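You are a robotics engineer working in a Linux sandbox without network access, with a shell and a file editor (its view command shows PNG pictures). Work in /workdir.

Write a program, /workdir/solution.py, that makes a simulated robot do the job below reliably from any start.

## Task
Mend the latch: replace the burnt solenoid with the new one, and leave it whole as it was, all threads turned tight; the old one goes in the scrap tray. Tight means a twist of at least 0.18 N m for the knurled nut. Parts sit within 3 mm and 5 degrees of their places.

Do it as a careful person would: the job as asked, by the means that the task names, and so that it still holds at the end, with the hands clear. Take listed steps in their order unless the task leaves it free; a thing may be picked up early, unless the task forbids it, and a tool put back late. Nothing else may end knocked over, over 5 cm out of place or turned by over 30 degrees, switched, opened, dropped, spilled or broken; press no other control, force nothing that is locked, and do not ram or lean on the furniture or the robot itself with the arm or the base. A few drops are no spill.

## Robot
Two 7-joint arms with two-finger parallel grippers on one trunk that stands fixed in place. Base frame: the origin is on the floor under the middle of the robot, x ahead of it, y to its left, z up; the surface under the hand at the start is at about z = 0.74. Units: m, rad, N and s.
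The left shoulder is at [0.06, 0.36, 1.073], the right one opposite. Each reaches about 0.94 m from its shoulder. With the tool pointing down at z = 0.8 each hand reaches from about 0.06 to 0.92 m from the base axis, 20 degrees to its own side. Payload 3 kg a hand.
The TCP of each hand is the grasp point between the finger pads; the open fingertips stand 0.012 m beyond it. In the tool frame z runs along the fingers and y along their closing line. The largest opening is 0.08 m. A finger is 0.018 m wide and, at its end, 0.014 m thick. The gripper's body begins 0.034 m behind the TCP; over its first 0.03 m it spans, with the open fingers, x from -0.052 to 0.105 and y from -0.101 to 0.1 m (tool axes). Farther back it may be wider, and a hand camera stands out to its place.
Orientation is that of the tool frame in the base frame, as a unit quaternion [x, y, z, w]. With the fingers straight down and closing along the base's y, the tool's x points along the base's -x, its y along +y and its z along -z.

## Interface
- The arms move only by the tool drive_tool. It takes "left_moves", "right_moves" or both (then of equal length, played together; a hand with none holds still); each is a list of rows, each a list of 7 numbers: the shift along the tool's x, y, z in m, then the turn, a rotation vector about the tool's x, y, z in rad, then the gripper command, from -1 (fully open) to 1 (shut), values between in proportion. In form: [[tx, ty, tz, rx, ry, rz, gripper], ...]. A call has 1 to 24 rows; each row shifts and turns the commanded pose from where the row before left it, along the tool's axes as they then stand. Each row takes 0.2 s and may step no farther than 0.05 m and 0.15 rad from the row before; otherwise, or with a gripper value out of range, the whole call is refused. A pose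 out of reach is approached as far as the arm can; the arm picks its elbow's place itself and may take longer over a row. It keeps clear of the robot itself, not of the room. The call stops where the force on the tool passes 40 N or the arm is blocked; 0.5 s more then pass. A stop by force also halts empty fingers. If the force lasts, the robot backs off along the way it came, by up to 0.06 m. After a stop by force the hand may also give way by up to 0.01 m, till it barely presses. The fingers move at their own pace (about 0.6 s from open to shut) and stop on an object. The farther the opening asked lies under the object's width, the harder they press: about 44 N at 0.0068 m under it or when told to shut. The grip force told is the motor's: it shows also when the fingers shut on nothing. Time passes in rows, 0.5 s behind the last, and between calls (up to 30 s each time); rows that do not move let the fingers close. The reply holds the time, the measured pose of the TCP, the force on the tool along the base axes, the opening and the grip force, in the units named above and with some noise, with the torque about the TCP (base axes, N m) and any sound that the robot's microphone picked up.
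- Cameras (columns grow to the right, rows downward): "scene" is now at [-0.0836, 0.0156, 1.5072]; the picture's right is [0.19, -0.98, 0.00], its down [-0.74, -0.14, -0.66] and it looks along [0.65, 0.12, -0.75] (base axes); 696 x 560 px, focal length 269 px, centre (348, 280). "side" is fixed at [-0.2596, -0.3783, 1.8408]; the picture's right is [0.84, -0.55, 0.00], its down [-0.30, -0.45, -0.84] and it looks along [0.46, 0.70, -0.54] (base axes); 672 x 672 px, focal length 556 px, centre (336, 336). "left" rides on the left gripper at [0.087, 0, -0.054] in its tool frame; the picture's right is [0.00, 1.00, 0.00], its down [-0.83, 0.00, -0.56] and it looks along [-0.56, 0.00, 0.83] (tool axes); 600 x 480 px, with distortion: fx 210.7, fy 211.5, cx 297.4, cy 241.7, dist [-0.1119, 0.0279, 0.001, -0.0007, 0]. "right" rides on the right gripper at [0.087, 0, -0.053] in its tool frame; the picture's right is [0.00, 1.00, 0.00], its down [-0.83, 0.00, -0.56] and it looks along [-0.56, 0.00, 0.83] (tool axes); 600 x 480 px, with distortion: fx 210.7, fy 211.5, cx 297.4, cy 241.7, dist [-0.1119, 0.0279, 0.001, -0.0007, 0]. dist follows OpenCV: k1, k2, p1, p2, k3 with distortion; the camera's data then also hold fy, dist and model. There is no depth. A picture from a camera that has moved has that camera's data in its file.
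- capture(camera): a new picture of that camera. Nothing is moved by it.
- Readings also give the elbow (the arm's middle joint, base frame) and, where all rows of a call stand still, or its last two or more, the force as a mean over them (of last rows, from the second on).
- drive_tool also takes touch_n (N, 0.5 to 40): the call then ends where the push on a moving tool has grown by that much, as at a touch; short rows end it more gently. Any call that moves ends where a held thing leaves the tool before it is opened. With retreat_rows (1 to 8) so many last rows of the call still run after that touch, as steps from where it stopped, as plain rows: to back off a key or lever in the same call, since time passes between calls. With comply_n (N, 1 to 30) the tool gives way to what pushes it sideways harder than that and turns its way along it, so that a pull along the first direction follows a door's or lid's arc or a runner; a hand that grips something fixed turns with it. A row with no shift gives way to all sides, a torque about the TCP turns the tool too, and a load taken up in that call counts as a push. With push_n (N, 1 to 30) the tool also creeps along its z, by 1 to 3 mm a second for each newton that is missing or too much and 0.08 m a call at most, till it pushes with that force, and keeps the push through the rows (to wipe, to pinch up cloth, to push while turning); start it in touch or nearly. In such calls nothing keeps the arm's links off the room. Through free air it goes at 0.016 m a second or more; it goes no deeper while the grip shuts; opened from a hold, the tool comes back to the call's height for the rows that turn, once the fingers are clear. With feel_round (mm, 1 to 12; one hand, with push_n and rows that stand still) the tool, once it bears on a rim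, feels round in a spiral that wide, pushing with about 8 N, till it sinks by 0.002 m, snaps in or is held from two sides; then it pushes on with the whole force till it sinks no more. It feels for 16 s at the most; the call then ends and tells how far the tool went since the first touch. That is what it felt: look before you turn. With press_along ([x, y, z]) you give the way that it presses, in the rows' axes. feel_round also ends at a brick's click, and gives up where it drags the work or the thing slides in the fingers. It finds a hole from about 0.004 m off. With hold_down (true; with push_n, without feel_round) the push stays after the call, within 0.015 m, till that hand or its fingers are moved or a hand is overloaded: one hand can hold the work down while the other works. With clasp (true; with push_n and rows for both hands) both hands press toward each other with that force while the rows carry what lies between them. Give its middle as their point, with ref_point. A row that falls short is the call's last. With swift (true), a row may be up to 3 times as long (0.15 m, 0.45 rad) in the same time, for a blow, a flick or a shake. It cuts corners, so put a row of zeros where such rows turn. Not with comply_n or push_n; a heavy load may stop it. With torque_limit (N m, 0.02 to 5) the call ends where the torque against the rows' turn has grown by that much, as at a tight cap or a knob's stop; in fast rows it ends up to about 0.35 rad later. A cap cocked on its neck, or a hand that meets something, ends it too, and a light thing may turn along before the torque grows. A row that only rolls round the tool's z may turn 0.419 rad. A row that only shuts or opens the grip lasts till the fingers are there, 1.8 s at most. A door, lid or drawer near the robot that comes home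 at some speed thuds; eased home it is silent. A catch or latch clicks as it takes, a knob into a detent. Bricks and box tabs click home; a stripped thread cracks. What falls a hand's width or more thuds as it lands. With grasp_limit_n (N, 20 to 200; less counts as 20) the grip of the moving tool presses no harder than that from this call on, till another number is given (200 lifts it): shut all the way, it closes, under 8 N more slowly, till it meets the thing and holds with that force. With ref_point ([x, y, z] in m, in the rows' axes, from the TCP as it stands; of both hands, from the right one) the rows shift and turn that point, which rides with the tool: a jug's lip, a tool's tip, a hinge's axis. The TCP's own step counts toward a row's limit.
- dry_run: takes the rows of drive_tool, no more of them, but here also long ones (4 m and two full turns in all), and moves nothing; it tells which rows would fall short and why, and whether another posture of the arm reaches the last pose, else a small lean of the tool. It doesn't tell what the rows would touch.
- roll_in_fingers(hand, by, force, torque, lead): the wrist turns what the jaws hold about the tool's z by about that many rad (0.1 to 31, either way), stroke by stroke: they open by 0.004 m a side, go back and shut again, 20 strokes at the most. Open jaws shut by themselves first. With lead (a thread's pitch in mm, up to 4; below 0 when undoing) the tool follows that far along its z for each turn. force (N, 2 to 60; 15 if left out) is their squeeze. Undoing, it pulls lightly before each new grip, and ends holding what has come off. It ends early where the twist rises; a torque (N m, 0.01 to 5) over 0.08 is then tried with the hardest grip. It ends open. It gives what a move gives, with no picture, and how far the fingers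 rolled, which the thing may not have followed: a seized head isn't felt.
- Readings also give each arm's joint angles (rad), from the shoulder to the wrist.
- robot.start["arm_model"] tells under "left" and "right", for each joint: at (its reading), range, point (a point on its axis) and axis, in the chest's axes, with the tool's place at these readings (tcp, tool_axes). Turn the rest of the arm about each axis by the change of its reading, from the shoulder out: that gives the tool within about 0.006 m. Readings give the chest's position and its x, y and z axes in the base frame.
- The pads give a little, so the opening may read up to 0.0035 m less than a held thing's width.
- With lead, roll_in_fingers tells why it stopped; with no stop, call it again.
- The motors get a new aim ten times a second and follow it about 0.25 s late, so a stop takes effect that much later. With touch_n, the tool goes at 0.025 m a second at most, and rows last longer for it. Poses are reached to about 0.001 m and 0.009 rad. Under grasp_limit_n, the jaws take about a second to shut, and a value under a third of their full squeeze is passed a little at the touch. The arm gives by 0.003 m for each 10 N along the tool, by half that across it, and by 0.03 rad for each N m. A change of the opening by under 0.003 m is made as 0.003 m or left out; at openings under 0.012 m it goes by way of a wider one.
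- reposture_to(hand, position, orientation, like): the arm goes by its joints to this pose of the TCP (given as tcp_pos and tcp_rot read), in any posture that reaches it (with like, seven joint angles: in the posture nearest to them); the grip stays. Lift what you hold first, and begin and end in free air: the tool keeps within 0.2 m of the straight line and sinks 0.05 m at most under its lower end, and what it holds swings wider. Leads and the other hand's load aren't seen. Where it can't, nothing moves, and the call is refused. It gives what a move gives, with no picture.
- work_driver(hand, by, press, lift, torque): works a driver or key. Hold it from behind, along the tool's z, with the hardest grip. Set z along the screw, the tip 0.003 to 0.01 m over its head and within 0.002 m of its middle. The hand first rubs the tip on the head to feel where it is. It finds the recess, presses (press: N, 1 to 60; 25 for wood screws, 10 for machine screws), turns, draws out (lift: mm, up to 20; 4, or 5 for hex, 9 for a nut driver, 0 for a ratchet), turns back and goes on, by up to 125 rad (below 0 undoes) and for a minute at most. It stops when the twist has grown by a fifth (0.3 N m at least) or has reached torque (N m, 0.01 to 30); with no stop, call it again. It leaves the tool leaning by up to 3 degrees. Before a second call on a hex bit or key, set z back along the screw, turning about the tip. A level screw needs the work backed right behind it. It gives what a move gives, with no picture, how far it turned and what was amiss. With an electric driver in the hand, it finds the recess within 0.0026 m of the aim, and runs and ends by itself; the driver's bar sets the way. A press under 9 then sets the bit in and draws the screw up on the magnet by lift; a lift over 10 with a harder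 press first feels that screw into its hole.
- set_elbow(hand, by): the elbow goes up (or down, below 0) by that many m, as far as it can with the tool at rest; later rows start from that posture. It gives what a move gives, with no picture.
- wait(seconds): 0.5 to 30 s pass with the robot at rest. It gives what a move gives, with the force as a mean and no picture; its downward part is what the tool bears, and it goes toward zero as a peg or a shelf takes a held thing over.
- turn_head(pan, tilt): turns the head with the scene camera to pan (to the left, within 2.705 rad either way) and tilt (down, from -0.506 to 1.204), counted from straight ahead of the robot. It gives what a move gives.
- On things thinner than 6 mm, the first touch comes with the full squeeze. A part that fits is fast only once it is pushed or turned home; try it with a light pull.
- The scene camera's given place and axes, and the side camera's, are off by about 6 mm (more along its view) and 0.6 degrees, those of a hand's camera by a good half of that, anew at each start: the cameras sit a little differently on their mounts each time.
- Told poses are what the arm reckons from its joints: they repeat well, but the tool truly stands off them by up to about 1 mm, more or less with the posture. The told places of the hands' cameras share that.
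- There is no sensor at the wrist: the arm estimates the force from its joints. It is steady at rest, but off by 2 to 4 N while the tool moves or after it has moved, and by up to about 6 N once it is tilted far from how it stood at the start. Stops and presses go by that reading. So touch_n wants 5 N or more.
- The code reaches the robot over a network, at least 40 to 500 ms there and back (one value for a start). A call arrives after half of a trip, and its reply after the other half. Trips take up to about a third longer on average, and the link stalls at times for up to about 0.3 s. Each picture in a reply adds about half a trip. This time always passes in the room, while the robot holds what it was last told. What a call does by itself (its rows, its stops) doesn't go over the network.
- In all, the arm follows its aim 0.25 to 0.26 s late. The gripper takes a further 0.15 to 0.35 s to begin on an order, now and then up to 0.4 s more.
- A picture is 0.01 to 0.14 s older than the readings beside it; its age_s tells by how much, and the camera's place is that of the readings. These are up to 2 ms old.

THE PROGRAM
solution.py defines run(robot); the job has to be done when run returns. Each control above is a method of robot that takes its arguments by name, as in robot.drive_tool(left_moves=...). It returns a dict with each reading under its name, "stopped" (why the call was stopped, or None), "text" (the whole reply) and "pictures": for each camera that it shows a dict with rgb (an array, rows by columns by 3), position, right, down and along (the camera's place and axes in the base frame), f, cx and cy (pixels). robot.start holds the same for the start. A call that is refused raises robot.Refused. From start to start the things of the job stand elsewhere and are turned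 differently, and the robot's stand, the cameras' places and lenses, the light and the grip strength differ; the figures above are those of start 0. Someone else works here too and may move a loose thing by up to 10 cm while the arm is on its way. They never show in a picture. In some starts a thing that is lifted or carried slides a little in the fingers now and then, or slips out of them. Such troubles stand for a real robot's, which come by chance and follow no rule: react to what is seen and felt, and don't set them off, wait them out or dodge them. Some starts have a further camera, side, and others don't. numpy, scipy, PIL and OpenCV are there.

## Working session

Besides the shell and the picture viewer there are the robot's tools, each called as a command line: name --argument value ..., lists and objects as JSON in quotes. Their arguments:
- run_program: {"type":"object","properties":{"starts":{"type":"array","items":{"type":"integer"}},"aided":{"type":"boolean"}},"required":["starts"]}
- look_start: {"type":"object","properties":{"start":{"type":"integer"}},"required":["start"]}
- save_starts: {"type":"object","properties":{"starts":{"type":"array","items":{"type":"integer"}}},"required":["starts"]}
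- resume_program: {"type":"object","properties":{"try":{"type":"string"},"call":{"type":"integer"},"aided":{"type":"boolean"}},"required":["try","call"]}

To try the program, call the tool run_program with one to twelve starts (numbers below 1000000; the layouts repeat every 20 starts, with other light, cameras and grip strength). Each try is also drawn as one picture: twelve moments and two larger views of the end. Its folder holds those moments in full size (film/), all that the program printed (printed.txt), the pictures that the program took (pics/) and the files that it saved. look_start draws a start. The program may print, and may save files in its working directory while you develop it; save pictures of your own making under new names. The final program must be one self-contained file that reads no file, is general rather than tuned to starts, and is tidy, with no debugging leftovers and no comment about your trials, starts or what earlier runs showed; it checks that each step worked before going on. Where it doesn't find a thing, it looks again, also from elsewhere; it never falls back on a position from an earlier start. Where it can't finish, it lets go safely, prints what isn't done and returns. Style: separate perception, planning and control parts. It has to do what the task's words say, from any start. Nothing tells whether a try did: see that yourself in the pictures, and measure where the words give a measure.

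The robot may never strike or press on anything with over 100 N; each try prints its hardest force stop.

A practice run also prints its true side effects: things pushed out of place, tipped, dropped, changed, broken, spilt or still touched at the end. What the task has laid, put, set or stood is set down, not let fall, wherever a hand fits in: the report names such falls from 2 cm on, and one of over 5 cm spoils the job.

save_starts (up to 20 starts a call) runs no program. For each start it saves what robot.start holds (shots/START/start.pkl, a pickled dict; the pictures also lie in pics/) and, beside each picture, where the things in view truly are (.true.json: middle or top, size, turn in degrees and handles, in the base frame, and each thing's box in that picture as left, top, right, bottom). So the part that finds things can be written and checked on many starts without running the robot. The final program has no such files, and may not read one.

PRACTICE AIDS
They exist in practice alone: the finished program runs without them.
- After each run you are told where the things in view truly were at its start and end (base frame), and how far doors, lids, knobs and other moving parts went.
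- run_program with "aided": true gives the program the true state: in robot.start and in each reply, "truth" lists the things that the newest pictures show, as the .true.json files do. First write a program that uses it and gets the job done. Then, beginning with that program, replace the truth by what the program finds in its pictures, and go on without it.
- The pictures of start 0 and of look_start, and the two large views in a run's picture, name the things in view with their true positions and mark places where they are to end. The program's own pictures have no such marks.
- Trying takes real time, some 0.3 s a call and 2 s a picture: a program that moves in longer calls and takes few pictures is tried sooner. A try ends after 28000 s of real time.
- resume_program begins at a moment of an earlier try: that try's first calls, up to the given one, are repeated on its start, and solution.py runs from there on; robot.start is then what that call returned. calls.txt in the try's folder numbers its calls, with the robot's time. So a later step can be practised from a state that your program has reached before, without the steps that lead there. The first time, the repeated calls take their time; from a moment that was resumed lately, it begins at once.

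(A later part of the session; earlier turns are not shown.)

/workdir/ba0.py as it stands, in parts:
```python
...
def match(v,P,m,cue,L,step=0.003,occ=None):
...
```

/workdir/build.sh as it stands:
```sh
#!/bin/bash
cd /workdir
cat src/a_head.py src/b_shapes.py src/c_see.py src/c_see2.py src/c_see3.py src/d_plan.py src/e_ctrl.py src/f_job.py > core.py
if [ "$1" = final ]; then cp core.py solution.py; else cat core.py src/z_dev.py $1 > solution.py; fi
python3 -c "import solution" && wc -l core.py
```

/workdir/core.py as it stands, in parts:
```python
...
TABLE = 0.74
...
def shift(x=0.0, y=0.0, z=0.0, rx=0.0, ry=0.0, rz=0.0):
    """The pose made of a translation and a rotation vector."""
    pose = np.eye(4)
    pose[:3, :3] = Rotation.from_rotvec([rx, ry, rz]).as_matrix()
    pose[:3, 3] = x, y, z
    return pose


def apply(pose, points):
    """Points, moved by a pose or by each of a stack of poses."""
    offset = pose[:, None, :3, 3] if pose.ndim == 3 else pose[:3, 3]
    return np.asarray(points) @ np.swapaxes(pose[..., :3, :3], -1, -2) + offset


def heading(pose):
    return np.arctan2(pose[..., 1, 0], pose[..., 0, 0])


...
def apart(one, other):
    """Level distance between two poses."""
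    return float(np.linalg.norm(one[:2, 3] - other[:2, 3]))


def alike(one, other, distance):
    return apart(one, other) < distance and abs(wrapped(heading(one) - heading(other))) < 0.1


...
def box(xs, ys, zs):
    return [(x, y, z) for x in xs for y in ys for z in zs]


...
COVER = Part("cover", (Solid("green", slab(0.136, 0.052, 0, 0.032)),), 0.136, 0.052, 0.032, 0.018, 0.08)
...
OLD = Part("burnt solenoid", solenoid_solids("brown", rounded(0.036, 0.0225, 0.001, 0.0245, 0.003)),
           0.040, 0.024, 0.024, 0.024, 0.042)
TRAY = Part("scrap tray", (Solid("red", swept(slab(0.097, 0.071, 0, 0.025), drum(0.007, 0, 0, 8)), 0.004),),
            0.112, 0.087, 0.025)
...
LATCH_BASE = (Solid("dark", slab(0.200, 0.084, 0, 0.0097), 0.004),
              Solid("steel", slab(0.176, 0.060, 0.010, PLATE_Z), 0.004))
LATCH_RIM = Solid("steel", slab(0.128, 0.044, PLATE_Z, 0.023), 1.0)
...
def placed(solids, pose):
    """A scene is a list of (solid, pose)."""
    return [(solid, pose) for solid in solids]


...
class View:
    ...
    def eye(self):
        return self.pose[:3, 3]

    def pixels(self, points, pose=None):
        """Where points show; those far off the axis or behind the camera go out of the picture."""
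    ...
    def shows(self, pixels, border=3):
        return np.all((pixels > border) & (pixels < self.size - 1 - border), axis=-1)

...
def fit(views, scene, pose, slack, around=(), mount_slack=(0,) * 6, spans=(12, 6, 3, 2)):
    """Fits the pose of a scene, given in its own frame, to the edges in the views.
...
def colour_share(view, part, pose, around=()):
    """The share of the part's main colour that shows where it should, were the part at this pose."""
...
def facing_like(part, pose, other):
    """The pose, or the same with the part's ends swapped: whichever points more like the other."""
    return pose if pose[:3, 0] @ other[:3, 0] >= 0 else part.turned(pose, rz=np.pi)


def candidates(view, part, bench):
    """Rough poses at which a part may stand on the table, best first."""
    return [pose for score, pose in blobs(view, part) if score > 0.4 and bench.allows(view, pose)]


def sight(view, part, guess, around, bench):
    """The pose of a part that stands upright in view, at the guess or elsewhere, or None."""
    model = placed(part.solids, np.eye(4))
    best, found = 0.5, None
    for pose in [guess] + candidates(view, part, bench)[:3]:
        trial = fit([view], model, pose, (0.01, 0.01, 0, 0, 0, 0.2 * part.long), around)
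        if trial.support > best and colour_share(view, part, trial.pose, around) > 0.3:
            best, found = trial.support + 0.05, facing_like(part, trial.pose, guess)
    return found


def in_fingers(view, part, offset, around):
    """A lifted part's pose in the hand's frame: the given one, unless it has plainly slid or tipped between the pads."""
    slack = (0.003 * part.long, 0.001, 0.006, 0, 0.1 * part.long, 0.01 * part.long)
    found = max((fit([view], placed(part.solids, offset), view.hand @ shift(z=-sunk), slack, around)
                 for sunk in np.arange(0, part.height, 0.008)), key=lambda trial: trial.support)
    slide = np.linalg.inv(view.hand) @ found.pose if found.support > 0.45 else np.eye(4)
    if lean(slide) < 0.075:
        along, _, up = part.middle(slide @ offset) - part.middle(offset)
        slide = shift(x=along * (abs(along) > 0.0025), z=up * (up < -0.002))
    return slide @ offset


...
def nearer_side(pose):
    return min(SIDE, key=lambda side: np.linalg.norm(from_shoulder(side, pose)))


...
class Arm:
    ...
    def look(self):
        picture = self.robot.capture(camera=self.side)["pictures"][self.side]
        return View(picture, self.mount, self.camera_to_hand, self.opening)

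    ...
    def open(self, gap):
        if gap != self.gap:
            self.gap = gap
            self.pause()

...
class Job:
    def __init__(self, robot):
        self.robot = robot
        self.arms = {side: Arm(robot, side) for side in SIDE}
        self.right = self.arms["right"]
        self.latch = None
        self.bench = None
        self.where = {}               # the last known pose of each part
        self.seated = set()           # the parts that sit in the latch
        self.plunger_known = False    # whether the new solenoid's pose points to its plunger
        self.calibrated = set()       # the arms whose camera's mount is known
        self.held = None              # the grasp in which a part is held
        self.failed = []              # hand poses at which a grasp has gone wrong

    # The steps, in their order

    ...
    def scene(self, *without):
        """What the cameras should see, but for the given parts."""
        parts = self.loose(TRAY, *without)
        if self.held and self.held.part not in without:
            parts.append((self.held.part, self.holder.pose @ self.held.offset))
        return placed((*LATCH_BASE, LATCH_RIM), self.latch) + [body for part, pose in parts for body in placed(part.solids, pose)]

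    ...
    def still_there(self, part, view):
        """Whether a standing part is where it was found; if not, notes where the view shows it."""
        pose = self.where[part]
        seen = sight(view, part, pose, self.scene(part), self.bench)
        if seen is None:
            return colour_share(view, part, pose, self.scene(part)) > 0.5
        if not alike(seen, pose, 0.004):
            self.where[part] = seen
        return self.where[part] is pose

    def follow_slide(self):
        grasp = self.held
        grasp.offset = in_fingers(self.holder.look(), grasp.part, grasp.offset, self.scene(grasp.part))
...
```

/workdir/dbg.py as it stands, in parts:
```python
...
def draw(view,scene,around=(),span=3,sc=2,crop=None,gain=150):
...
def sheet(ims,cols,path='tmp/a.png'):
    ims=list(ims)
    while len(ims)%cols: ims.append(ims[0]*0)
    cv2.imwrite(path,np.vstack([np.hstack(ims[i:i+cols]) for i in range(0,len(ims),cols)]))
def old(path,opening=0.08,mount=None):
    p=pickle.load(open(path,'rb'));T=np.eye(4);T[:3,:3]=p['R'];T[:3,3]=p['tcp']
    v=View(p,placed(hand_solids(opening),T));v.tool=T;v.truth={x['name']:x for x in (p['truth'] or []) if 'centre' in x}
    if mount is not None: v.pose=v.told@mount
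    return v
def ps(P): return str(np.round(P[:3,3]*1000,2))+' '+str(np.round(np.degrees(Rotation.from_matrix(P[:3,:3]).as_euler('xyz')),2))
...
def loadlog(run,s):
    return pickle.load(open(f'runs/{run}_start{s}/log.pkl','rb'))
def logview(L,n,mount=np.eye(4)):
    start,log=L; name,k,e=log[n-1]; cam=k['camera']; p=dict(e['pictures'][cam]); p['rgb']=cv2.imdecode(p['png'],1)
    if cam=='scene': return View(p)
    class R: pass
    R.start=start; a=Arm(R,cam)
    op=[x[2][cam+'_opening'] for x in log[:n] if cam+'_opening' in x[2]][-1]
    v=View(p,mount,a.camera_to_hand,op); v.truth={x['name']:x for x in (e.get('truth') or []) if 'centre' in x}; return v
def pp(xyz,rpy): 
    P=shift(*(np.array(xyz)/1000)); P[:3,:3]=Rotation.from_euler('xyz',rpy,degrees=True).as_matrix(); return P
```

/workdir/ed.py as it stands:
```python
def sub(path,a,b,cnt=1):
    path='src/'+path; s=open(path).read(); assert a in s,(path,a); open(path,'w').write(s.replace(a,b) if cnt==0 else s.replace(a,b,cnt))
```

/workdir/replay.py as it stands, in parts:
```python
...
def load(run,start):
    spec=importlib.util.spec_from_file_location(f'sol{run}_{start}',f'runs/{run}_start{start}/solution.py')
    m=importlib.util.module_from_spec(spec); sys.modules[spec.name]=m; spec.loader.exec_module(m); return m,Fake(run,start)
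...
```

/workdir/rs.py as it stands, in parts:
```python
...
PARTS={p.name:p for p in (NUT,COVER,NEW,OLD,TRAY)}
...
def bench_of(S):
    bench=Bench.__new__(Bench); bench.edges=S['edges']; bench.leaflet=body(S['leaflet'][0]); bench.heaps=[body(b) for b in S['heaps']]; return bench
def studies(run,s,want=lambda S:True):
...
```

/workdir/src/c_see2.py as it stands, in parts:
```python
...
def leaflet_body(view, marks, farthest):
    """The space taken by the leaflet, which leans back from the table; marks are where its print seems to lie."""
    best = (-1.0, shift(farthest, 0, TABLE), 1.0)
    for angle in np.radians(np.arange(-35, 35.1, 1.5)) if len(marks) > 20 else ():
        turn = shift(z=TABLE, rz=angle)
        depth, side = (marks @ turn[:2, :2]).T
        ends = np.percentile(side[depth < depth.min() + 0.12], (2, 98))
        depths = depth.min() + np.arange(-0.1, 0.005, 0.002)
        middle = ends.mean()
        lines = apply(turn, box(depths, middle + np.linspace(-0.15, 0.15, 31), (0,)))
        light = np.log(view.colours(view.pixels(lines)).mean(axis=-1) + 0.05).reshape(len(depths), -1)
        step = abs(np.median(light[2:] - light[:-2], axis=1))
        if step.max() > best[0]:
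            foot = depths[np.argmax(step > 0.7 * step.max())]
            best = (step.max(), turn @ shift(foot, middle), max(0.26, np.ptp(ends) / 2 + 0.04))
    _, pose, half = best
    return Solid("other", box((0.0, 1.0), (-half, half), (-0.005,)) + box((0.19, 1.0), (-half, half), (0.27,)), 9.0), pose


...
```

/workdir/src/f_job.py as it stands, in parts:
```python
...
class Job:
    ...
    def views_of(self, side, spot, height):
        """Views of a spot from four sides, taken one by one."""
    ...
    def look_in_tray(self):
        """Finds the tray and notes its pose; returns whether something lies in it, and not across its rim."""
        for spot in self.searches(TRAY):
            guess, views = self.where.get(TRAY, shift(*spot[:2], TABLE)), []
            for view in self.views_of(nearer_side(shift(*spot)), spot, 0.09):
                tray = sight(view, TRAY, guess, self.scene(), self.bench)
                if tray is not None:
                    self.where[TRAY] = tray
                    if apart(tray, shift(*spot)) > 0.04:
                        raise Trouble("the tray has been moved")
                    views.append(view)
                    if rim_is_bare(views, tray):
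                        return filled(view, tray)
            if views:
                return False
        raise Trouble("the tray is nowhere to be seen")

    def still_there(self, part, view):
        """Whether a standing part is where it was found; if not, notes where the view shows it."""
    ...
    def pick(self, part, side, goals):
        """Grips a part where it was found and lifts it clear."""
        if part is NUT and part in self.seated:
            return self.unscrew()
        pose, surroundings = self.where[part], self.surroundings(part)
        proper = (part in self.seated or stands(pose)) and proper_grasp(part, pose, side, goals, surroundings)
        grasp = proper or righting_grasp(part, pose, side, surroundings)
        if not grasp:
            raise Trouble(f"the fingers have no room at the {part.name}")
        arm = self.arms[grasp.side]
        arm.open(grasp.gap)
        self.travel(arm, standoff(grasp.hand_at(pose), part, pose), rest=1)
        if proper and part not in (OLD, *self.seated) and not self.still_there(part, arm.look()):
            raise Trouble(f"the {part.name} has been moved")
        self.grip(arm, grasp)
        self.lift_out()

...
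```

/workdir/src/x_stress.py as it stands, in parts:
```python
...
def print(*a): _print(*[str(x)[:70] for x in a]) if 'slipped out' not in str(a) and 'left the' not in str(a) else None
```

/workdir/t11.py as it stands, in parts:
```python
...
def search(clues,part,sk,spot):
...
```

```bash
cd /workdir && grep -n "mount" runs/029_start210/log.txt | cut -c1-220; grep -n "feel_height\|in_fingers\|fit green" runs/029_start210/log.txt | head -12 | cut -c1-200; python3 - <<'EOF'
from rs import *
L=loadlog('029',210)
S=[S for S in pickle.load(open('runs/029_start210/studies.pkl','rb')) if S['part'][0]=='c'][0]
print(S['ns'],ps(S['mount']))
v=logview(L,162,S['mount'])
sheet([draw(v,placed(COVER.solids,S['result']),span=12,sc=2)],1)
EOF
```

```text
13:     fit dark [393.6, -1.2, 740.0][0.0, 0.0, 90.3] -> [399.1, 1.0, 740.0][0.0, 0.0, 89.8] sup 0.89 mount [2.5, 3.6, 3.3][0.0, -0.2, 0.3]
19:     fit dark [399.1, 1.0, 740.4][0.0, 0.0, 89.8] -> [399.1, 1.0, 740.4][0.0, 0.0, 89.7] sup 0.89 mount [2.7, 4.0, 3.0][0.1, -0.2, 0.4]
127:     fit dark [399.1, 1.0, 740.4][0.0, 0.0, 89.7] -> [399.1, 1.0, 740.4][0.0, 0.0, 89.7] sup 0.78 mount [-0.2, 0.5, 0.8][0.4, 0.5, 0.3]
18:     feel_height 0.0004
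210:     in_fingers same
255:     fit green [504.7, -149.7, 740.0][0.0, 0.0, 67.2] -> [506.6, -145.3, 740.0][0.0, 0.0, 67.2] sup 0.74
257:     fit green [506.1, -146.3, 740.0][0.0, 0.0, 67.5] -> [506.6, -145.3, 740.0][0.0, 0.0, 67.2] sup 0.74
282:     fit green [504.6, -149.7, 740.0][0.0, 0.0, 67.2] -> [506.2, -145.0, 740.0][0.0, 0.0, 67.2] sup 0.74
284:     fit green [505.6, -146.1, 740.0][0.0, 0.0, 67.5] -> [506.2, -145.0, 740.0][0.0, 0.0, 67.2] sup 0.74
309:     fit green [504.5, -149.5, 740.0][0.0, 0.0, 67.2] -> [506.2, -144.9, 740.0][0.0, 0.0, 67.2] sup 0.74
311:     fit green [505.6, -146.0, 740.0][0.0, 0.0, 67.5] -> [506.2, -144.9, 740.0][0.0, 0.0, 67.2] sup 0.74
336:     fit green [504.6, -149.7, 740.0][0.0, 0.0, 67.2] -> [506.6, -145.1, 740.0][0.0, 0.0, 67.2] sup 0.75
338:     fit green [506.0, -146.4, 740.0][0.0, 0.0, 67.5] -> [506.6, -145.1, 740.0][0.0, 0.0, 67.2] sup 0.75
363:     fit green [504.6, -149.6, 740.0][0.0, 0.0, 67.2] -> [506.5, -144.8, 740.0][0.0, 0.0, 67.2] sup 0.73
365:     fit green [505.8, -146.4, 740.0][0.0, 0.0, 67.5] -> [506.5, -144.8, 740.0][0.0, 0.0, 67.2] sup 0.73
[154, 156, 158, 160] [2.7  3.97 3.  ] [ 0.05 -0.24  0.39]
```

View /workdir/tmp/a.png

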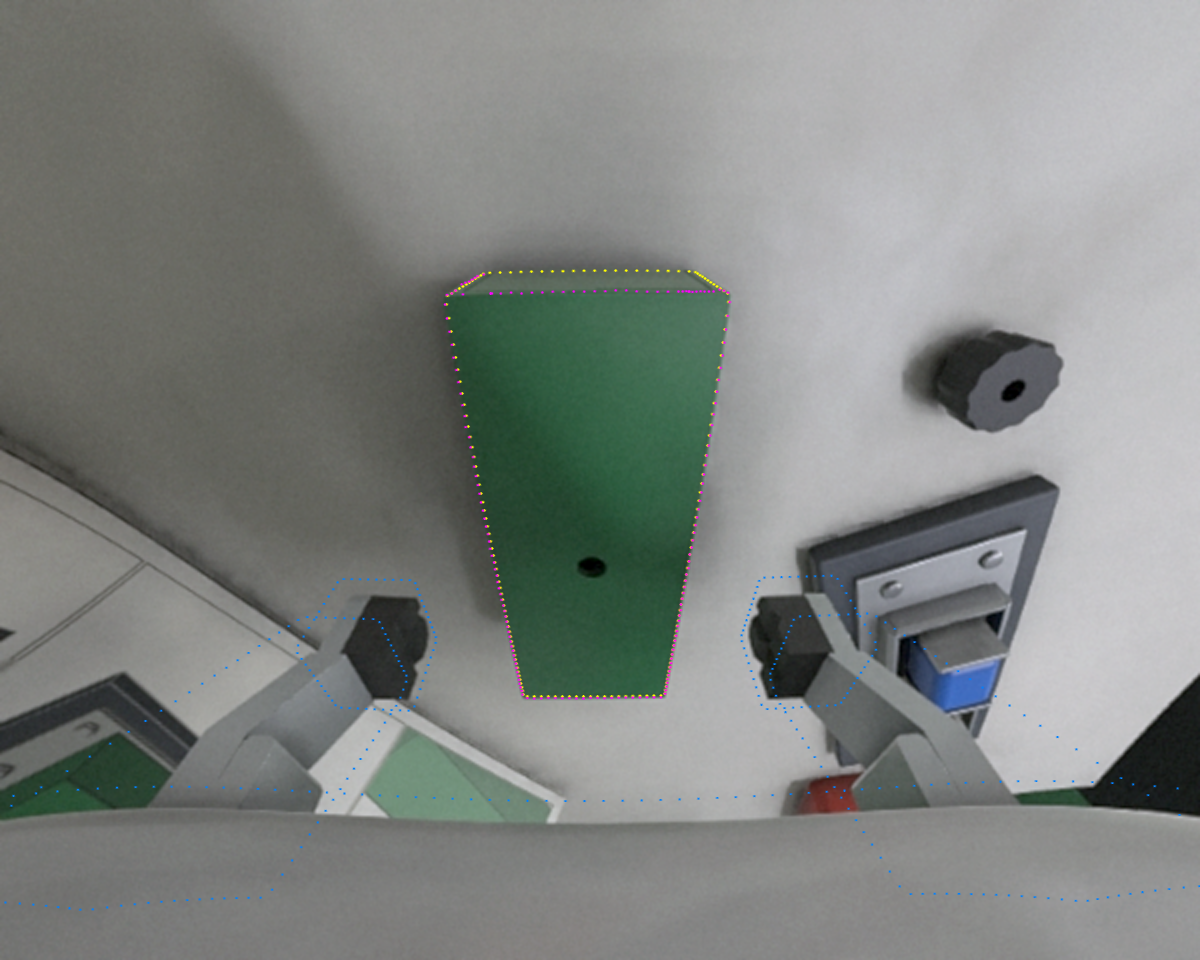

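```bash
cd /workdir && cp -r src tmp/src_029 && cp core.py tmp/core029.py && python3 - <<'EOF'
from ed import sub
sub('c_see2.py','''def sight(view, part, guess, around, bench):
    """The pose of a part that stands upright in view, at the guess or elsewhere, or None."""
    model = placed(part.solids, np.eye(4))
    best, found = 0.5, None
    for pose in [guess] + candidates(view, part, bench)[:3]:
        trial = fit([view], model, pose, (0.01, 0.01, 0, 0, 0, 0.2 * part.long), around)
        if trial.support > best and colour_share(view, part, trial.pose, around) > 0.3:
            best, found = trial.support + 0.05, facing_like(part, trial.pose, guess)
    return found
''','''def trials(view, model, poses, slack, around):
    """Fits of a model from each of some poses, best first; one that keeps close to the first pose is favoured."""
    close = fit([view], model, poses[0], slack, around, spans=(3, 2))
    fits = [close] + [fit([view], model, pose, slack, around) for pose in poses]
    return sorted(fits, key=lambda trial: -trial.support - 0.05 * (trial is close))


def sight(view, part, guess, around, bench):
    """The pose of a part that stands upright in view, at the guess or near it, or None."""
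    poses = [guess] + [pose for pose in candidates(view, part, bench) if apart(pose, guess) < 0.13][:3]
    for trial in trials(view, placed(part.solids, np.eye(4)), poses, (0.01, 0.01, 0, 0, 0, 0.2 * part.long), around):
        if trial.support > 0.5 and colour_share(view, part, trial.pose, around) > 0.3:
            return facing_like(part, trial.pose, guess)
    return None
''')
sub('c_see2.py','''    found = max((fit([view], placed(part.solids, offset), view.hand @ shift(z=-sunk), slack, around)
                 for sunk in np.arange(0, part.height, 0.008)), key=lambda trial: trial.support)
''','''    poses = [view.hand @ shift(z=-sunk) for sunk in np.arange(0, part.height, 0.008)]
    found = trials(view, placed(part.solids, offset), poses, slack, around)[0]
''')
sub('f_job.py','''        """Whether a standing part is where it was found; if not, notes where the view shows it."""
        pose = self.where[part]
        seen = sight(view, part, pose, self.scene(part), self.bench)
        if seen is None:
            return colour_share(view, part, pose, self.scene(part)) > 0.5
        if not alike(seen, pose, 0.004):
            self.where[part] = seen
        return self.where[part] is pose
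''','''        """Whether a standing part is where it was found; if not, notes where the view shows it."""
        pose = self.where[part]
        if any(alike(pose, doubted, 0.003) for doubted in self.doubted):
            return True
        seen = sight(view, part, pose, self.scene(part), self.bench)
        there = colour_share(view, part, pose, self.scene(part)) > 0.5 if seen is None else alike(seen, pose, 0.004)
        if not there:
            self.doubted.append(pose)
            self.where[part] = pose if seen is None else seen
        return there
''')
sub('f_job.py','''        self.failed = []              # hand poses at which a grasp has gone wrong
''','''        self.failed = []              # hand poses at which a grasp has gone wrong
        self.doubted = []             # poses that a part seemed to have left; if it is found there again, it has not
''')
EOF
./build.sh; grep -n "still_there" -B6 -A3 src/f_job.py | sed -n 1,200p | grep -n "over_tray" 
```

```text
1830 core.py
23:378-    def over_tray(self):
```

```bash
cd /workdir && python3 - <<'EOF'
from ed import sub
sub('f_job.py','''        if any(alike(pose, doubted, 0.003) for doubted in self.doubted):
            return True
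        seen = sight(view, part, pose, self.scene(part), self.bench)
        there = colour_share(view, part, pose, self.scene(part)) > 0.5 if seen is None else alike(seen, pose, 0.004)
        if not there:
            self.doubted.append(pose)
            self.where[part] = pose if seen is None else seen
        return there
''','''        seen = sight(view, part, pose, self.scene(part), self.bench)
        if seen is None:
            return colour_share(view, part, pose, self.scene(part)) > 0.5
        if not alike(seen, pose, 0.004):
            self.where[part] = seen
        return self.where[part] is pose
''')
sub('f_job.py','''        if proper and part not in (OLD, *self.seated) and not self.still_there(part, arm.look()):
            raise''','''        found_again = any(apart(pose, other) < 0.003 for other in self.doubted)
        if proper and part not in (OLD, *self.seated) and not found_again and not self.still_there(part, arm.look()):
            self.doubted.append(pose)
            raise''')
sub('f_job.py','# poses that a part seemed to have left; if it is found there again, it has not','# poses that a part seemed to have left')
sub('f_job.py','''            guess, views = self.where.get(TRAY, shift(*spot[:2], TABLE)), []
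            for view in self.views_of(nearer_side(shift(*spot)), spot, 0.09):
''','''            guess, views = shift(*spot[:2], TABLE, rz=heading(self.where.get(TRAY, self.latch))), []
            for view in self.views_of(nearer_side(guess), spot, 0.09):
''')
sub('f_job.py','if apart(tray, shift(*spot)) > 0.04:','if apart(tray, guess) > 0.04:')
EOF
./build.sh; cat > t42.py <<'EOF'
# old against new in_fingers / sight on logged views
from rs import *
import re, importlib.util
spec=importlib.util.spec_from_file_location('old','tmp/core029.py'); old=importlib.util.module_from_spec(spec); sys.modules['old']=old; spec.loader.exec_module(old)
P2=lambda m:pp(eval(m[1]),eval(m[2]))
for d in sys.argv[1:]:
    run,s=re.match(r'runs/(\d+)_start(\d+)',d).groups()
    L=loadlog(run,s); S=pickle.load(open(d+'/studies.pkl','rb'))[0]; bench=bench_of(S); latch=S['around'][0][2]
    around=placed((*LATCH_BASE,LATCH_RIM),latch); n=None; out=[]; pose=None; lastcap=False
    for l in open(d+'/log.txt'):
        m=re.match(r'#(\d+) capture (\w+)',l)
        if m: n=int(m[1]); cam=m[2]
        m=re.match(r'>> pick (.*)',l)
        if m: part=PARTS[m[1].strip()]; offset=shift(z=-0.013); state='pick'
        m=re.search(r'_grasp \w+ (\[.*?\])(\[.*?\])',l)
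        if m: offset=P2(m)
        m=re.search(r' find .*?(\[.*?\])(\[.*?\])',l)
        if m: pose=P2(m)
        if l.startswith('#') and 'capture right' in l and 'state' in dir() and state=='pick' and pose is not None:
            state='seen'; v=logview(L,n,S['mount'])
            if apart(v.hand,pose)<0.002:
                r=sight(v,part,pose,around,bench); o=old.sight(v,part,pose,around,bench)
                out.append(f"{part.name[:3]}:"+'/'.join('None' if x is None else f'{1e3*apart(x,pose):.1f}' for x in (o,r)))
        if l.startswith('#') and 'grasp_limit' in l: state='held'
        if 'in_fingers' in l and cam=='right':
            m=re.search(r'SLID (\[.*?\])(\[.*?\])',l)
            if m: offset=P2(m)
            v=logview(L,n,S['mount']); r=in_fingers(v,part,offset,around); o=old.in_fingers(v,part,offset,around)
            if not np.allclose(r,offset) or not np.allclose(o,offset): out.append(f"\n   #{n} {part.name} off {ps(offset)} old {ps(o)} new {ps(r)}\n")
    print(run,s,*out,flush=True)
EOF
(OMP_NUM_THREADS=1 python3 t42.py runs/029_start* > tmp/t42a.txt 2>&1 &); OMP_NUM_THREADS=1 python3 t42.py runs/02[45]_start* 2>&1; cat tmp/t42a.txt
```

```text
1830 core.py
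024 1 new:0.5/0.5 cov:0.3/0.3 nut:0.1/0.2
024 11 
   #165 new solenoid off [  0.   0. -24.] [0. 0. 0.] old [  2.72   0.   -24.  ] [0. 0. 0.] new [  0.   0. -24.] [0. 0. 0.]
 nut:0.7/0.7
024 14 cov:0.1/0.1 
   #211 new solenoid off [  0.   0. -24.] [0. 0. 0.] old [  0.     0.   -27.03] [0. 0. 0.] new [  0.     0.   -26.98] [0. 0. 0.]
 cov:0.1/0.1 nut:1.0/1.0 
   #279 nut off [  0.    0.  -14.5] [  0.   0. -30.] old [  0.     0.   -19.48] [  0.   0. -30.] new [  0.     0.   -19.48] [  0.   0. -30.]

024 3 new:0.6/0.6 
   #130 new solenoid off [  0.   0. -24.] [  0.   0. 180.] old [  2.91   0.   -24.  ] [  0.   0. 180.] new [  0.   0. -24.] [  0.   0. 180.]
 new:0.3/0.3 new:0.7/0.7 cov:0.4/0.4 nut:0.3/0.3 
   #245 nut off [  0.    0.  -14.5] [   0.    0. -120.] old [  0.     0.   -18.23] [   0.    0. -120.] new [  0.     0.   -18.23] [   0.    0. -120.]
 nut:0.6/0.6 
   #299 nut off [  0.    0.  -14.5] [0. 0. 0.] old [  0.     0.   -18.01] [0. 0. 0.] new [  0.     0.   -18.01] [0. 0. 0.]

024 5 cov:0.2/0.2 
   #202 nut off [  0.    0.  -14.5] [0. 0. 0.] old [  0.     0.   -19.17] [0. 0. 0.] new [  0.     0.   -19.17] [0. 0. 0.]

024 7 cov:0.1/0.1 cov:0.1/0.1 
   #250 nut off [  0.    0.  -14.5] [  0.   0. -30.] old [  0.    0.  -20.8] [  0.   0. -30.] new [  0.    0.  -20.8] [  0.   0. -30.]

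025 10 new:1.3/1.3 nut:0.7/0.7
025 12 new:0.4/0.4 cov:0.2/0.2 nut:0.3/0.3
025 13 new:1.3/1.3 new:0.9/0.9 cov:0.5/0.5 nut:0.8/0.8
025 15 
   #131 new solenoid off [  0.   0. -24.] [0. 0. 0.] old [  3.6   0.  -24. ] [0. 0. 0.] new [  0.   0. -24.] [0. 0. 0.]
 cov:0.1/0.1 nut:0.3/0.3
025 16 new:1.7/1.7 new:0.7/0.7 new:0.8/0.8 cov:0.2/0.2 nut:0.6/0.6
025 17 new:0.4/0.4 
   #132 new solenoid off [  0.   0. -24.] [0. 0. 0.] old [  0.     0.   -27.49] [0. 0. 0.] new [  0.     0.   -27.79] [0. 0. 0.]
 
   #141 new solenoid off [  0.   0. -24.] [0. 0. 0.] old [  0.     0.   -27.61] [0. 0. 0.] new [  0.     0.   -27.42] [0. 0. 0.]
 new:0.6/0.6 cov:0.2/0.2 nut:0.5/0.5
025 18 nut:0.7/0.7
025 19 cov:0.1/0.1 nut:0.4/0.4
025 2 new:0.6/0.6 cov:0.3/0.3
025 4 new:0.6/0.6 cov:0.3/0.3 nut:0.2/0.1
025 8 new:0.2/0.2 cov:0.3/0.3 nut:0.0/0.1
025 9 new:1.0/1.0 cov:0.3/0.3
029 200 new:0.7/0.7 cov:0.2/0.2 nut:0.2/0.2
029 201 cov:0.2/0.2 nut:0.4/0.4
029 202 new:0.5/0.5 cov:0.2/0.2 nut:0.5/0.5
029 203 new:0.7/0.7 new:0.6/0.6 cov:0.3/0.3 nut:0.2/0.2
029 204 new:0.1/0.1 cov:0.2/0.2 nut:0.2/0.2
029 205 new:0.4/0.4 cov:0.4/0.4 cov:0.2/0.2 nut:0.3/0.3
029 206 new:0.5/0.5 cov:0.1/0.1 nut:0.7/0.7
029 207 new:0.9/0.9 cov:0.2/0.2 nut:0.7/0.7
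029 208 new:0.4/0.4 cov:0.4/0.4
029 209 cov:0.2/0.2 nut:0.6/0.6
029 210 cov:4.8/0.1 cov:5.0/0.4 cov:4.9/0.3 cov:5.0/0.1 cov:5.1/0.2 cov:4.8/0.2 cov:4.9/0.1 cov:4.9/0.1
029 211 new:0.3/0.3 nut:328.2/0.2 nut:324.9/0.5
```

```bash
cd /workdir && python3 lv.py 024 11 158 172 v | cut -c1-140; python3 lv.py 024 3 124 136 v | cut -c1-140;  python3 lv.py 025 15 126 137 v | cut -c1-140
```

```text
#159 r 2 [0.3254,-0.0237,0.7913] [0.1,0.3,-180.0] o 0.0419 0.0 
#160 r 2 [0.3255,-0.0238,0.7913] [-0.3,-0.2,179.9] o 0.0419 0.0 
#161 r 9 T8.0 [0.3258,-0.0245,0.7645] [-0.3,-0.2,179.9] o 0.0419 0.1 
#162 r 1 G [0.3257,-0.0245,0.7645] [-0.3,-0.2,179.9] o 0.0234 38.0 
 in_fingers {'resting': True} [1.1,0.8,-24][-0,0,0.1]
#164 r 4 [0.3256,-0.0241,0.7825] [-0.3,-0.2,179.9] o 0.0234 37.7 
 TRUTH {'solenoi': ([0.32,-0.024,0.77],0,0)}
 in_fingers {'resting': False} [1.9,0.8,-23.5][-0,-1.8,0.1]
>> insert
#166 r 15 [0.3988,-0.0588,0.7959] [0.3,-0.2,89.4] o 0.0234 37.0 
 TRUTH {'solenoi': ([0.399,-0.053,0.783],-91,1)}
 in_fingers {'resting': False} [1.9,0.8,-23.9][-0,-1.8,0.1]
#168 r 3 [0.3993,-0.0384,0.7957] [0.3,-0.2,89.4] o 0.0234 37.8 
 TRUTH {'solenoi': ([0.399,-0.032,0.783],-91,1)}
#169 r 2 [0.3992,-0.0384,0.7955] [-0.2,-0.2,89.8] o 0.0234 37.7 
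 TRUTH {'solenoi': ([0.399,-0.032,0.783],-90,0)}
#170 r 2 [0.3992,-0.0372,0.7952] [-0.2,0.3,89.4] o 0.0234 38.1 
 TRUTH {'solenoi': ([0.399,-0.031,0.783],-91,0)}
#171 r 8 T8.0 [0.3988,-0.0373,0.7828] [-0.2,0.3,89.4] o 0.0234 37.4 TOUCH
 TRUTH {'solenoi': ([0.399,-0.031,0.77],-91,0)}
#172 r 4 T12 [0.3986,-0.0371,0.7817] [-0.1,0.1,89.7] o 0.0234 38.0 TOUCH
 TRUTH {'solenoi': ([0.398,-0.031,0.769],-90,0)}
#124 r 16 [0.3855,-0.1796,0.7919] [-0.1,0.1,101.6] o 0.0415 0.1 
#126 r 2 [0.3867,-0.1803,0.7913] [0.0,0.2,101.7] o 0.0415 0.1 
#127 r 2 [0.3867,-0.1803,0.7913] [0.0,0.2,101.7] o 0.0415 0.2 
#128 r 9 T8.0 [0.3867,-0.1812,0.7634] [0.1,0.1,101.7] o 0.0415 0.1 
#129 r 1 G [0.3867,-0.1812,0.7634] [0.1,0.1,101.7] o 0.0236 37.7 
 TRUTH {'solenoi': ([0.388,-0.186,0.752],102,0)}
 in_fingers {'resting': True} [3,0.4,-24][0,0,-179.8]
#131 r 2 [0.386,-0.181,0.7735] [0.1,0.1,101.7] o 0.0236 38.2 
 TRUTH {'solenoi': ([0.387,-0.186,0.762],102,0)}
 in_fingers {'resting': False} [3.9,0.4,-23.4][0,2.2,-179.8]
 parking_place [383.9,-174.2,740][0,0,-67.9]
>> set_down
#133 r 2 [0.3857,-0.1778,0.7733] [-0.1,-0.3,111.9] o 0.0236 38.3 
 TRUTH {'solenoi': ([0.388,-0.182,0.762],112,0)}
#134 r 10 T8.0 [0.3853,-0.1778,0.7635] [-0.1,-0.3,111.8] o 0.0236 37.7 TOUCH
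 TRUTH {'solenoi': ([0.387,-0.182,0.752],112,0)}
#135 r 1 [0.3853,-0.1778,0.7635] [-0.1,-0.3,111.8] o 0.0415 0.0 
#136 r 2 [0.3856,-0.1774,0.7913] [-0.1,-0.3,111.8] o 0.0415 0.0 
>> locate new solenoid
#126 r 2 [0.5986,-0.1174,0.7906] [0.2,-0.1,63.9] o 0.0414 0.1 
#127 r 9 T8.0 [0.599,-0.1173,0.7632] [0.2,0.0,63.9] o 0.0414 0.0 
#128 r 1 G [0.5989,-0.1173,0.7634] [0.2,-0.1,63.9] o 0.0236 36.2 
 TRUTH {'solenoi': ([0.602,-0.112,0.752],-116,0)}
#129 r 2 [0.5992,-0.117,0.7736] [0.3,-0.0,63.8] o 0.0236 35.9 
 TRUTH {'solenoi': ([0.602,-0.111,0.762],-116,0)}
>> insert
#130 r 11 T15.0 [0.4464,-0.107,0.7956] [0.2,0.0,89.7] o 0.0236 35.9 
 TRUTH {'solenoi': ([0.446,-0.1,0.784],-90,0)}
 in_fingers SLID [0,0,-24][-0,0,-0] -> [4.1,0.1,-24][-0,-2.4,0.1]
#132 r 6 [0.4467,-0.0902,0.7948] [-0.0,2.1,89.7] o 0.0236 36.1 
 TRUTH {'solenoi': ([0.447,-0.084,0.783],-90,2)}
#133 r 2 [0.4466,-0.09,0.7958] [0.2,2.6,89.5] o 0.0236 36.1 
 TRUTH {'solenoi': ([0.447,-0.084,0.784],-90,3)}
#134 r 2 [0.4466,-0.0901,0.7957] [0.2,2.6,89.5] o 0.0236 36.0 
#135 r 8 T8.0 [0.4477,-0.0907,0.7852] [0.2,2.6,89.5] o 0.0236 36.1 TOUCH
 TRUTH {'solenoi': ([0.447,-0.084,0.774],-90,3)}
#136 r 5 T12 [0.4478,-0.0905,0.7847] [0.2,2.6,89.5] o 0.0236 36.0 TOUCH
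 TRUTH {'solenoi': ([0.448,-0.084,0.773],-90,4)}
#137 r 4 {'push_n': 9,'feel_round': 3} [0.4481,-0.0863,0.7775] [0.2,2.1,89.7] o 0.0236 36.3 stopped in row 4 (right hand): it sank and bears
 TRUTH {'solenoi': ([0.448,-0.08,0.766],-90,4)}
```

```bash
cd /workdir && cat sumins.py; python3 sumins.py 029; for s in 200 201 202 203 204 205 206 207 208 209 210 211; do grep "mount" runs/029_start$s/log.txt | sed -n 2p | sed 's/.*-> //' ; done
```

```text
# per start: the insertions (presses needed), slides, nut's last turns
import sys,re,glob
run=sys.argv[1]
for d in sorted(glob.glob(f'runs/{run}_start*'),key=lambda d:int(d.split('start')[1])):
    L=open(d+'/log.txt').read().split('\n'); out=[]; 
    for i,l in enumerate(L):
        if l.startswith('>> insert'):
            zs=[]; seen=False
            for m in L[i+1:]:
                if m.startswith('>>') or m.startswith('!!'): break
                if 'in_fingers' in m:
                    seen=True
                    if 'SLID' in m: zs.append('SLID')
                if seen and m.startswith('#') and ('touch_n' in m or 'feel_round' in m):
                    z=float(re.search(r'\} \[([^\]]*)\]',m).group(1).split(',')[2]); zs.append(('F' if 'feel_round' in m else '')+f'{(z-0.74)*1000:.1f}')
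            out.append('/'.join(zs))
    k=max([i for i,l in enumerate(L) if l.startswith('>> comes_tight')],default=None)
    tw=[]
    if k:
        last=[l for l in L[:k] if 'twist' in l][-1].split()[1]
        tw=[last]+[' '.join(l.split()[1:3]) for l in L[k:] if l.strip().startswith('twist')]
        yaws=[re.search(r"knurled': \(\[[^\]]*\], (-?[\d.]+)",l).group(1) for l in L[k-3:] if "'knurled'" in l]
        grip=[l for l in L[k:] if 'grasp_limit' in l][0].split(' o ')[1].split()[1]
        print(d.split('start')[1],out,tw,yaws,grip,[l.split()[1] for l in L if 'feel_height' in l])
    else: print(d,out)
200 ['55.4/41.1/37.5', '79.6/32.5', '77.4/66.3'] ['0.53', '0.09 True', '0.15 True'] [] 39.0 ['0.0002', '0.0']
201 ['54.3/41.7/36.8', '80.9/40.2/31.9', '76.4/65.3'] ['0.22', '0.30 True', '0.01 True'] [] 39.0 ['0.0003', '-0.0001']
202 ['55.3/37.1', '81.4/31.5', '75.6/67.5/64.7'] ['0.24', '0.05 True', '0.12 True'] [] 43.1 ['0.0002', '-0.0002']
203 ['53.6/41.9/41.9/F37.9', '81.2/32.0', '76.1/65.3'] ['1.19', '0.70 True', '0.03 True', '0.19 True'] [] 37.9 ['-0.0001', '-0.0']
204 ['55.2/41.9/40.8/F37.6', '80.8/31.2', '76.2/65.0'] ['0.35', '0.07 True', '0.06 True'] [] 38.8 ['0.0001', '0.0002']
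205 ['54.4/40.5/36.7', '', '81.0/32.2', '76.6/65.5'] ['0.63', '0.03 True', '0.01 True'] [] 43.1 ['0.0004', '0.0']
206 ['55.5/36.8', '79.4/32.0', '75.7/64.1'] ['0.26', '0.01 True', '0.01 True'] [] 36.0 ['0.0004', '0.0']
207 ['55.0/37.0', '81.6/31.2', '76.9/64.8'] ['0.60', '0.01 True', '0.01 True'] [] 37.2 ['0.0005', '-0.0002']
208 ['55.6/37.1', '80.7/32.1', '76.0/68.1/68.0/F65.0'] ['3.19', '0.10 True', '0.01 True'] [] 42.0 ['0.0002', '0.0004']
209 ['55.2/41.5/36.4', '80.2/32.0', '77.1/64.5'] ['0.96', '0.42 True', '0.00 True', '0.05 True'] [] 41.3 ['0.0004', '-0.0002']
runs/029_start210 ['55.1/41.8/41.3/F37.3']
211 ['57.7/40.3', '80.6/31.8', '76.2/67.8/65.3'] ['0.39', '0.14 True', '0.10 True'] [] 39.7 ['0.0002', '0.0001']
[547.7, 50.5, 740.2][0.0, 0.0, 90.1] sup 0.94 mount [1.6, 2.2, -4.0][-0.1, 0.2, 0.1]
[399.4, -98.8, 740.3][0.0, 0.0, 89.6] sup 0.90 mount [3.9, 3.8, 1.9][0.1, -0.1, 0.1]
[398.4, 50.3, 740.2][0.0, 0.0, 89.6] sup 0.89 mount [0.1, 0.6, 3.7][-0.1, -0.0, 0.6]
[396.9, 51.1, 739.9][0.0, 0.0, 89.8] sup 0.92 mount [1.3, 1.0, -2.4][0.5, -0.2, 0.1]
[498.9, 2.2, 740.1][0.0, 0.0, 89.8] sup 0.93 mount [0.6, -1.6, -1.9][-0.1, 0.1, 0.5]
[398.6, -48.4, 740.4][0.0, 0.0, 89.8] sup 0.95 mount [-0.5, -2.6, -0.5][0.2, 0.2, 0.7]
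[447.6, -49.6, 740.4][0.0, 0.0, 89.7] sup 0.94 mount [0.2, -1.4, 1.8][0.1, 0.1, 0.0]
[498.1, 100.7, 740.5][0.0, 0.0, 89.6] sup 0.98 mount [0.1, 1.1, -4.2][0.3, 0.0, 0.4]
[398.7, -49.0, 740.2][0.0, 0.0, 89.6] sup 0.96 mount [-0.2, 1.2, 0.3][0.1, -0.7, 0.7]
[497.9, 1.0, 740.4][0.0, 0.0, 89.6] sup 0.91 mount [0.5, -0.8, -0.2][-0.2, -0.2, 0.8]
[399.1, 1.0, 740.4][0.0, 0.0, 89.7] sup 0.89 mount [2.7, 4.0, 3.0][0.1, -0.2, 0.4]
[397.2, 0.9, 740.2][0.0, 0.0, 89.6] sup 0.90 mount [4.2, 0.1, -6.0][0.3, -0.3, 0.6]
```

```bash
cd /workdir && grep -n "leaflet" runs/028_start118/log.txt | cut -c1-60 | head -3; grep -n "leaflet" runs/028_start118/log.txt | grep -o "^[0-9]*:\|'leaflet': ([^)]*)" | paste - - | head; n=$(grep -n "leaflet" runs/028_start118/log.txt | sed -n 2p | cut -d: -f1); sed -n "$((n-14)),$((n+1))p" runs/028_start118/log.txt | grep -v capture | cut -c1-200; python3 - <<'EOF'
from rs import *
S=pickle.load(open('runs/028_start118/studies.pkl','rb'))[0]; print(ps(S['leaflet'][0][2]),S['leaflet'][0][1].max(0))
EOF
```

```text
3:      TRUTH {'solenoi': ([0.542, 0.041, 0.752], -81.0, 0),
230:      TRUTH {'leaflet': ([0.725, -0.03, 0.873], -104.0, 
299:      TRUTH {'leaflet': ([0.727, -0.03, 0.873], -104.0, 
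3:	'leaflet': ([0.722, -0.031, 0.873], -104.0, 0)
230:	'leaflet': ([0.725, -0.03, 0.873], -104.0, 0)
299:	'leaflet': ([0.727, -0.03, 0.873], -104.0, 0)
369:	'leaflet': ([0.729, -0.031, 0.873], -104.0, 0)
549:	'leaflet': ([0.729, -0.032, 0.873], -104.0, 0)
563:	'leaflet': ([0.73, -0.031, 0.873], -104.0, 0)
1243:	'leaflet': ([0.731, -0.031, 0.873], -104.0, 0)
#132 t244.3 drive r 5  [0.4336, -0.0235, 0.8694] [-0.0, 0.3, 41.7] F [0.4, 0.6, 1.1] Tz -0.1 o 0.0799 0.0  
#134 t246.4 drive r 5  [0.4339, -0.0238, 0.8698] [-0.3, -0.2, -48.3] F [1.6, -0.1, 0.4] Tz -0.05 o 0.0799 0.1  
     spots [[0.444, -0.014, 0.77]]
     rough_pose [ 0.444 -0.014  0.77 ] 0.90
     fitted [436.6, -31.4, 793.6][180.0, 0.0, 85.7] -> [440.0, -30.1, 760.9][-12.2, -4.9, 88.3] sup 0.95
     fitted [431.2, -33.0, 792.6][160.7, -7.1, 86.9] -> [440.4, -30.2, 761.3][-13.9, -4.8, 88.4] sup 0.94
     find cover None
#136 t253.8 drive r 7  [0.6235, -0.1393, 0.9166] [0.0, 0.0, -68.4] F [1.1, -0.8, 0.3] Tz -0.16 o 0.0799 0.0  
#138 t256.0 drive r 5  [0.6232, -0.1391, 0.9167] [-0.1, -0.1, 21.6] F [1.4, -0.6, 0.8] Tz -0.08 o 0.0799 0.1  
#140 t258.1 drive r 5  [0.6231, -0.1393, 0.9169] [-0.0, 0.4, 111.3] F [0.9, -0.8, 1.1] Tz -0.11 o 0.0799 0.0  
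      TRUTH {'leaflet': ([0.725, -0.03, 0.873], -104.0, 0)}
[633.67  16.59 740.  ] [  0.   0. -14.] [1.   0.26 0.27]
```

```bash
cd /workdir && python3 - <<'EOF'
from rs import *
L=loadlog('028',118)
print([t for t in L[0]['truth'] if t['name']=='leaflet'])
S=pickle.load(open('runs/028_start118/studies.pkl','rb'))[0]; b=bench_of(S)
ims=[]
for n in (137,139,141,143):
    v=logview(L,n,S['mount']); im=draw(v,[],sc=1)
    P=b.leaflet[1]
    for h in (0,0.09,0.18,0.27):
        pts=apply(P,[(0.19*h/0.27,y,h) for y in np.linspace(-0.26,0.26,80)]); px=v.pixels(pts)
        for p in px[v.shows(px)]: cv2.circle(im,tuple(int(x) for x in p),1,(255,0,255),-1)
    ims.append(im)
sheet(ims,2)
for n in range(135,146):
    e=L[1][n-1]; print(n,e[0],list(e[2]['pictures']),[t['centre'] for t in e[2].get('truth',[]) if t['name']=='leaflet'])
EOF
```

```text
[{'name': 'leaflet', 'centre': [0.722, -0.031, 0.873], 'size': [0.42, 0.193, 0.265], 'yaw': -104.0, 'tilt': 0, 'foot_top_z': [0.74, 1.005]}]
135 capture ['right'] [[0.722, -0.031, 0.873]]
136 drive_tool [] [[0.722, -0.031, 0.873]]
137 capture ['right'] [[0.722, -0.031, 0.873]]
138 drive_tool [] [[0.722, -0.031, 0.873]]
139 capture ['right'] [[0.722, -0.031, 0.873]]
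140 drive_tool [] [[0.725, -0.03, 0.873]]
141 capture ['right'] [[0.725, -0.03, 0.873]]
142 drive_tool [] [[0.725, -0.03, 0.873]]
143 capture ['right'] [[0.725, -0.03, 0.873]]
144 drive_tool [] [[0.725, -0.03, 0.873]]
145 drive_tool [] [[0.725, -0.03, 0.873]]
```

View /workdir/tmp/a.png

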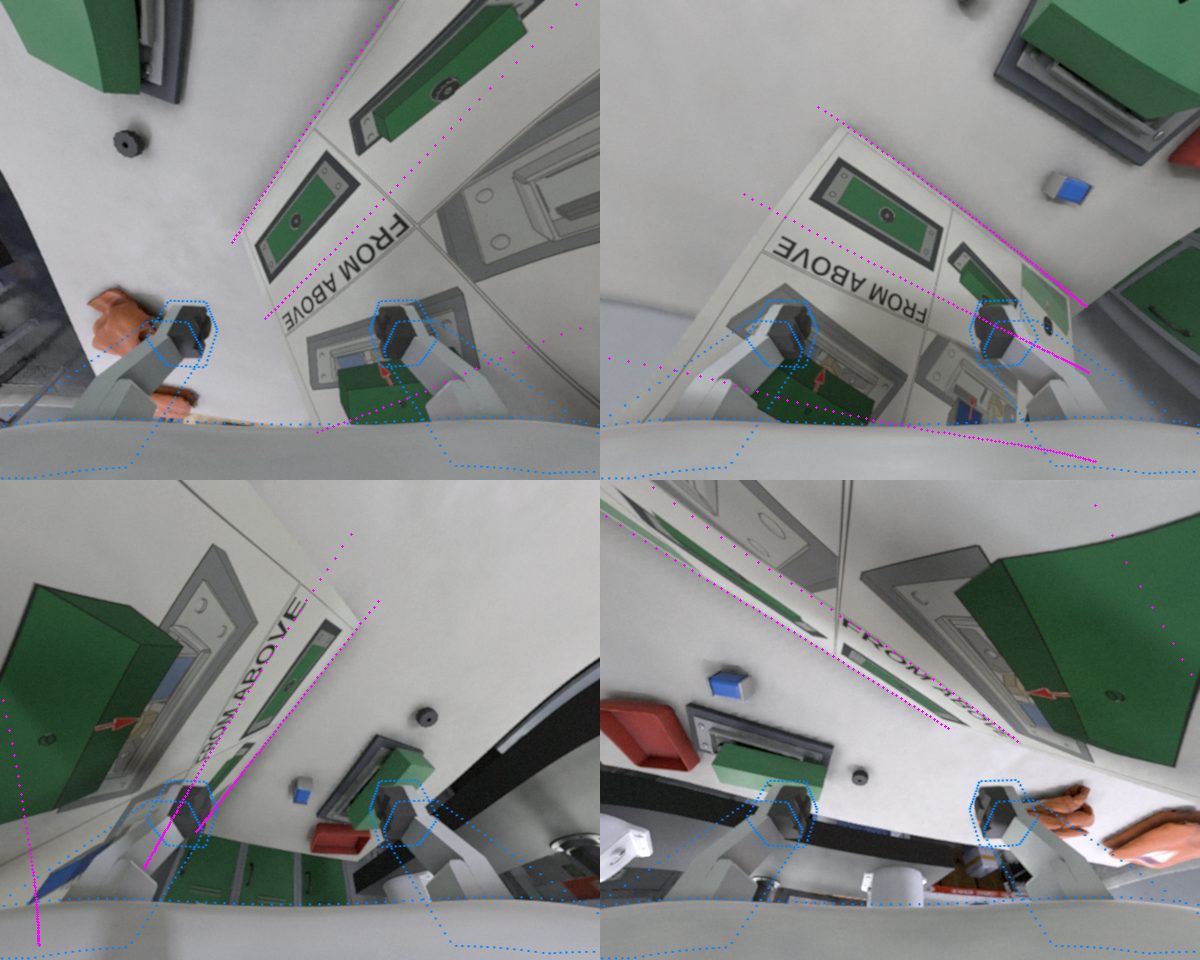

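```bash
cd /workdir && python3 - <<'EOF'
from ed import sub
sub('c_see2.py','box((0.19, 1.0), (-half, half), (0.27,))','box((0.17, 1.0), (-half, half), (0.27,))')
EOF
./build.sh src/x_stress.py
```

```text
1830 core.py
```

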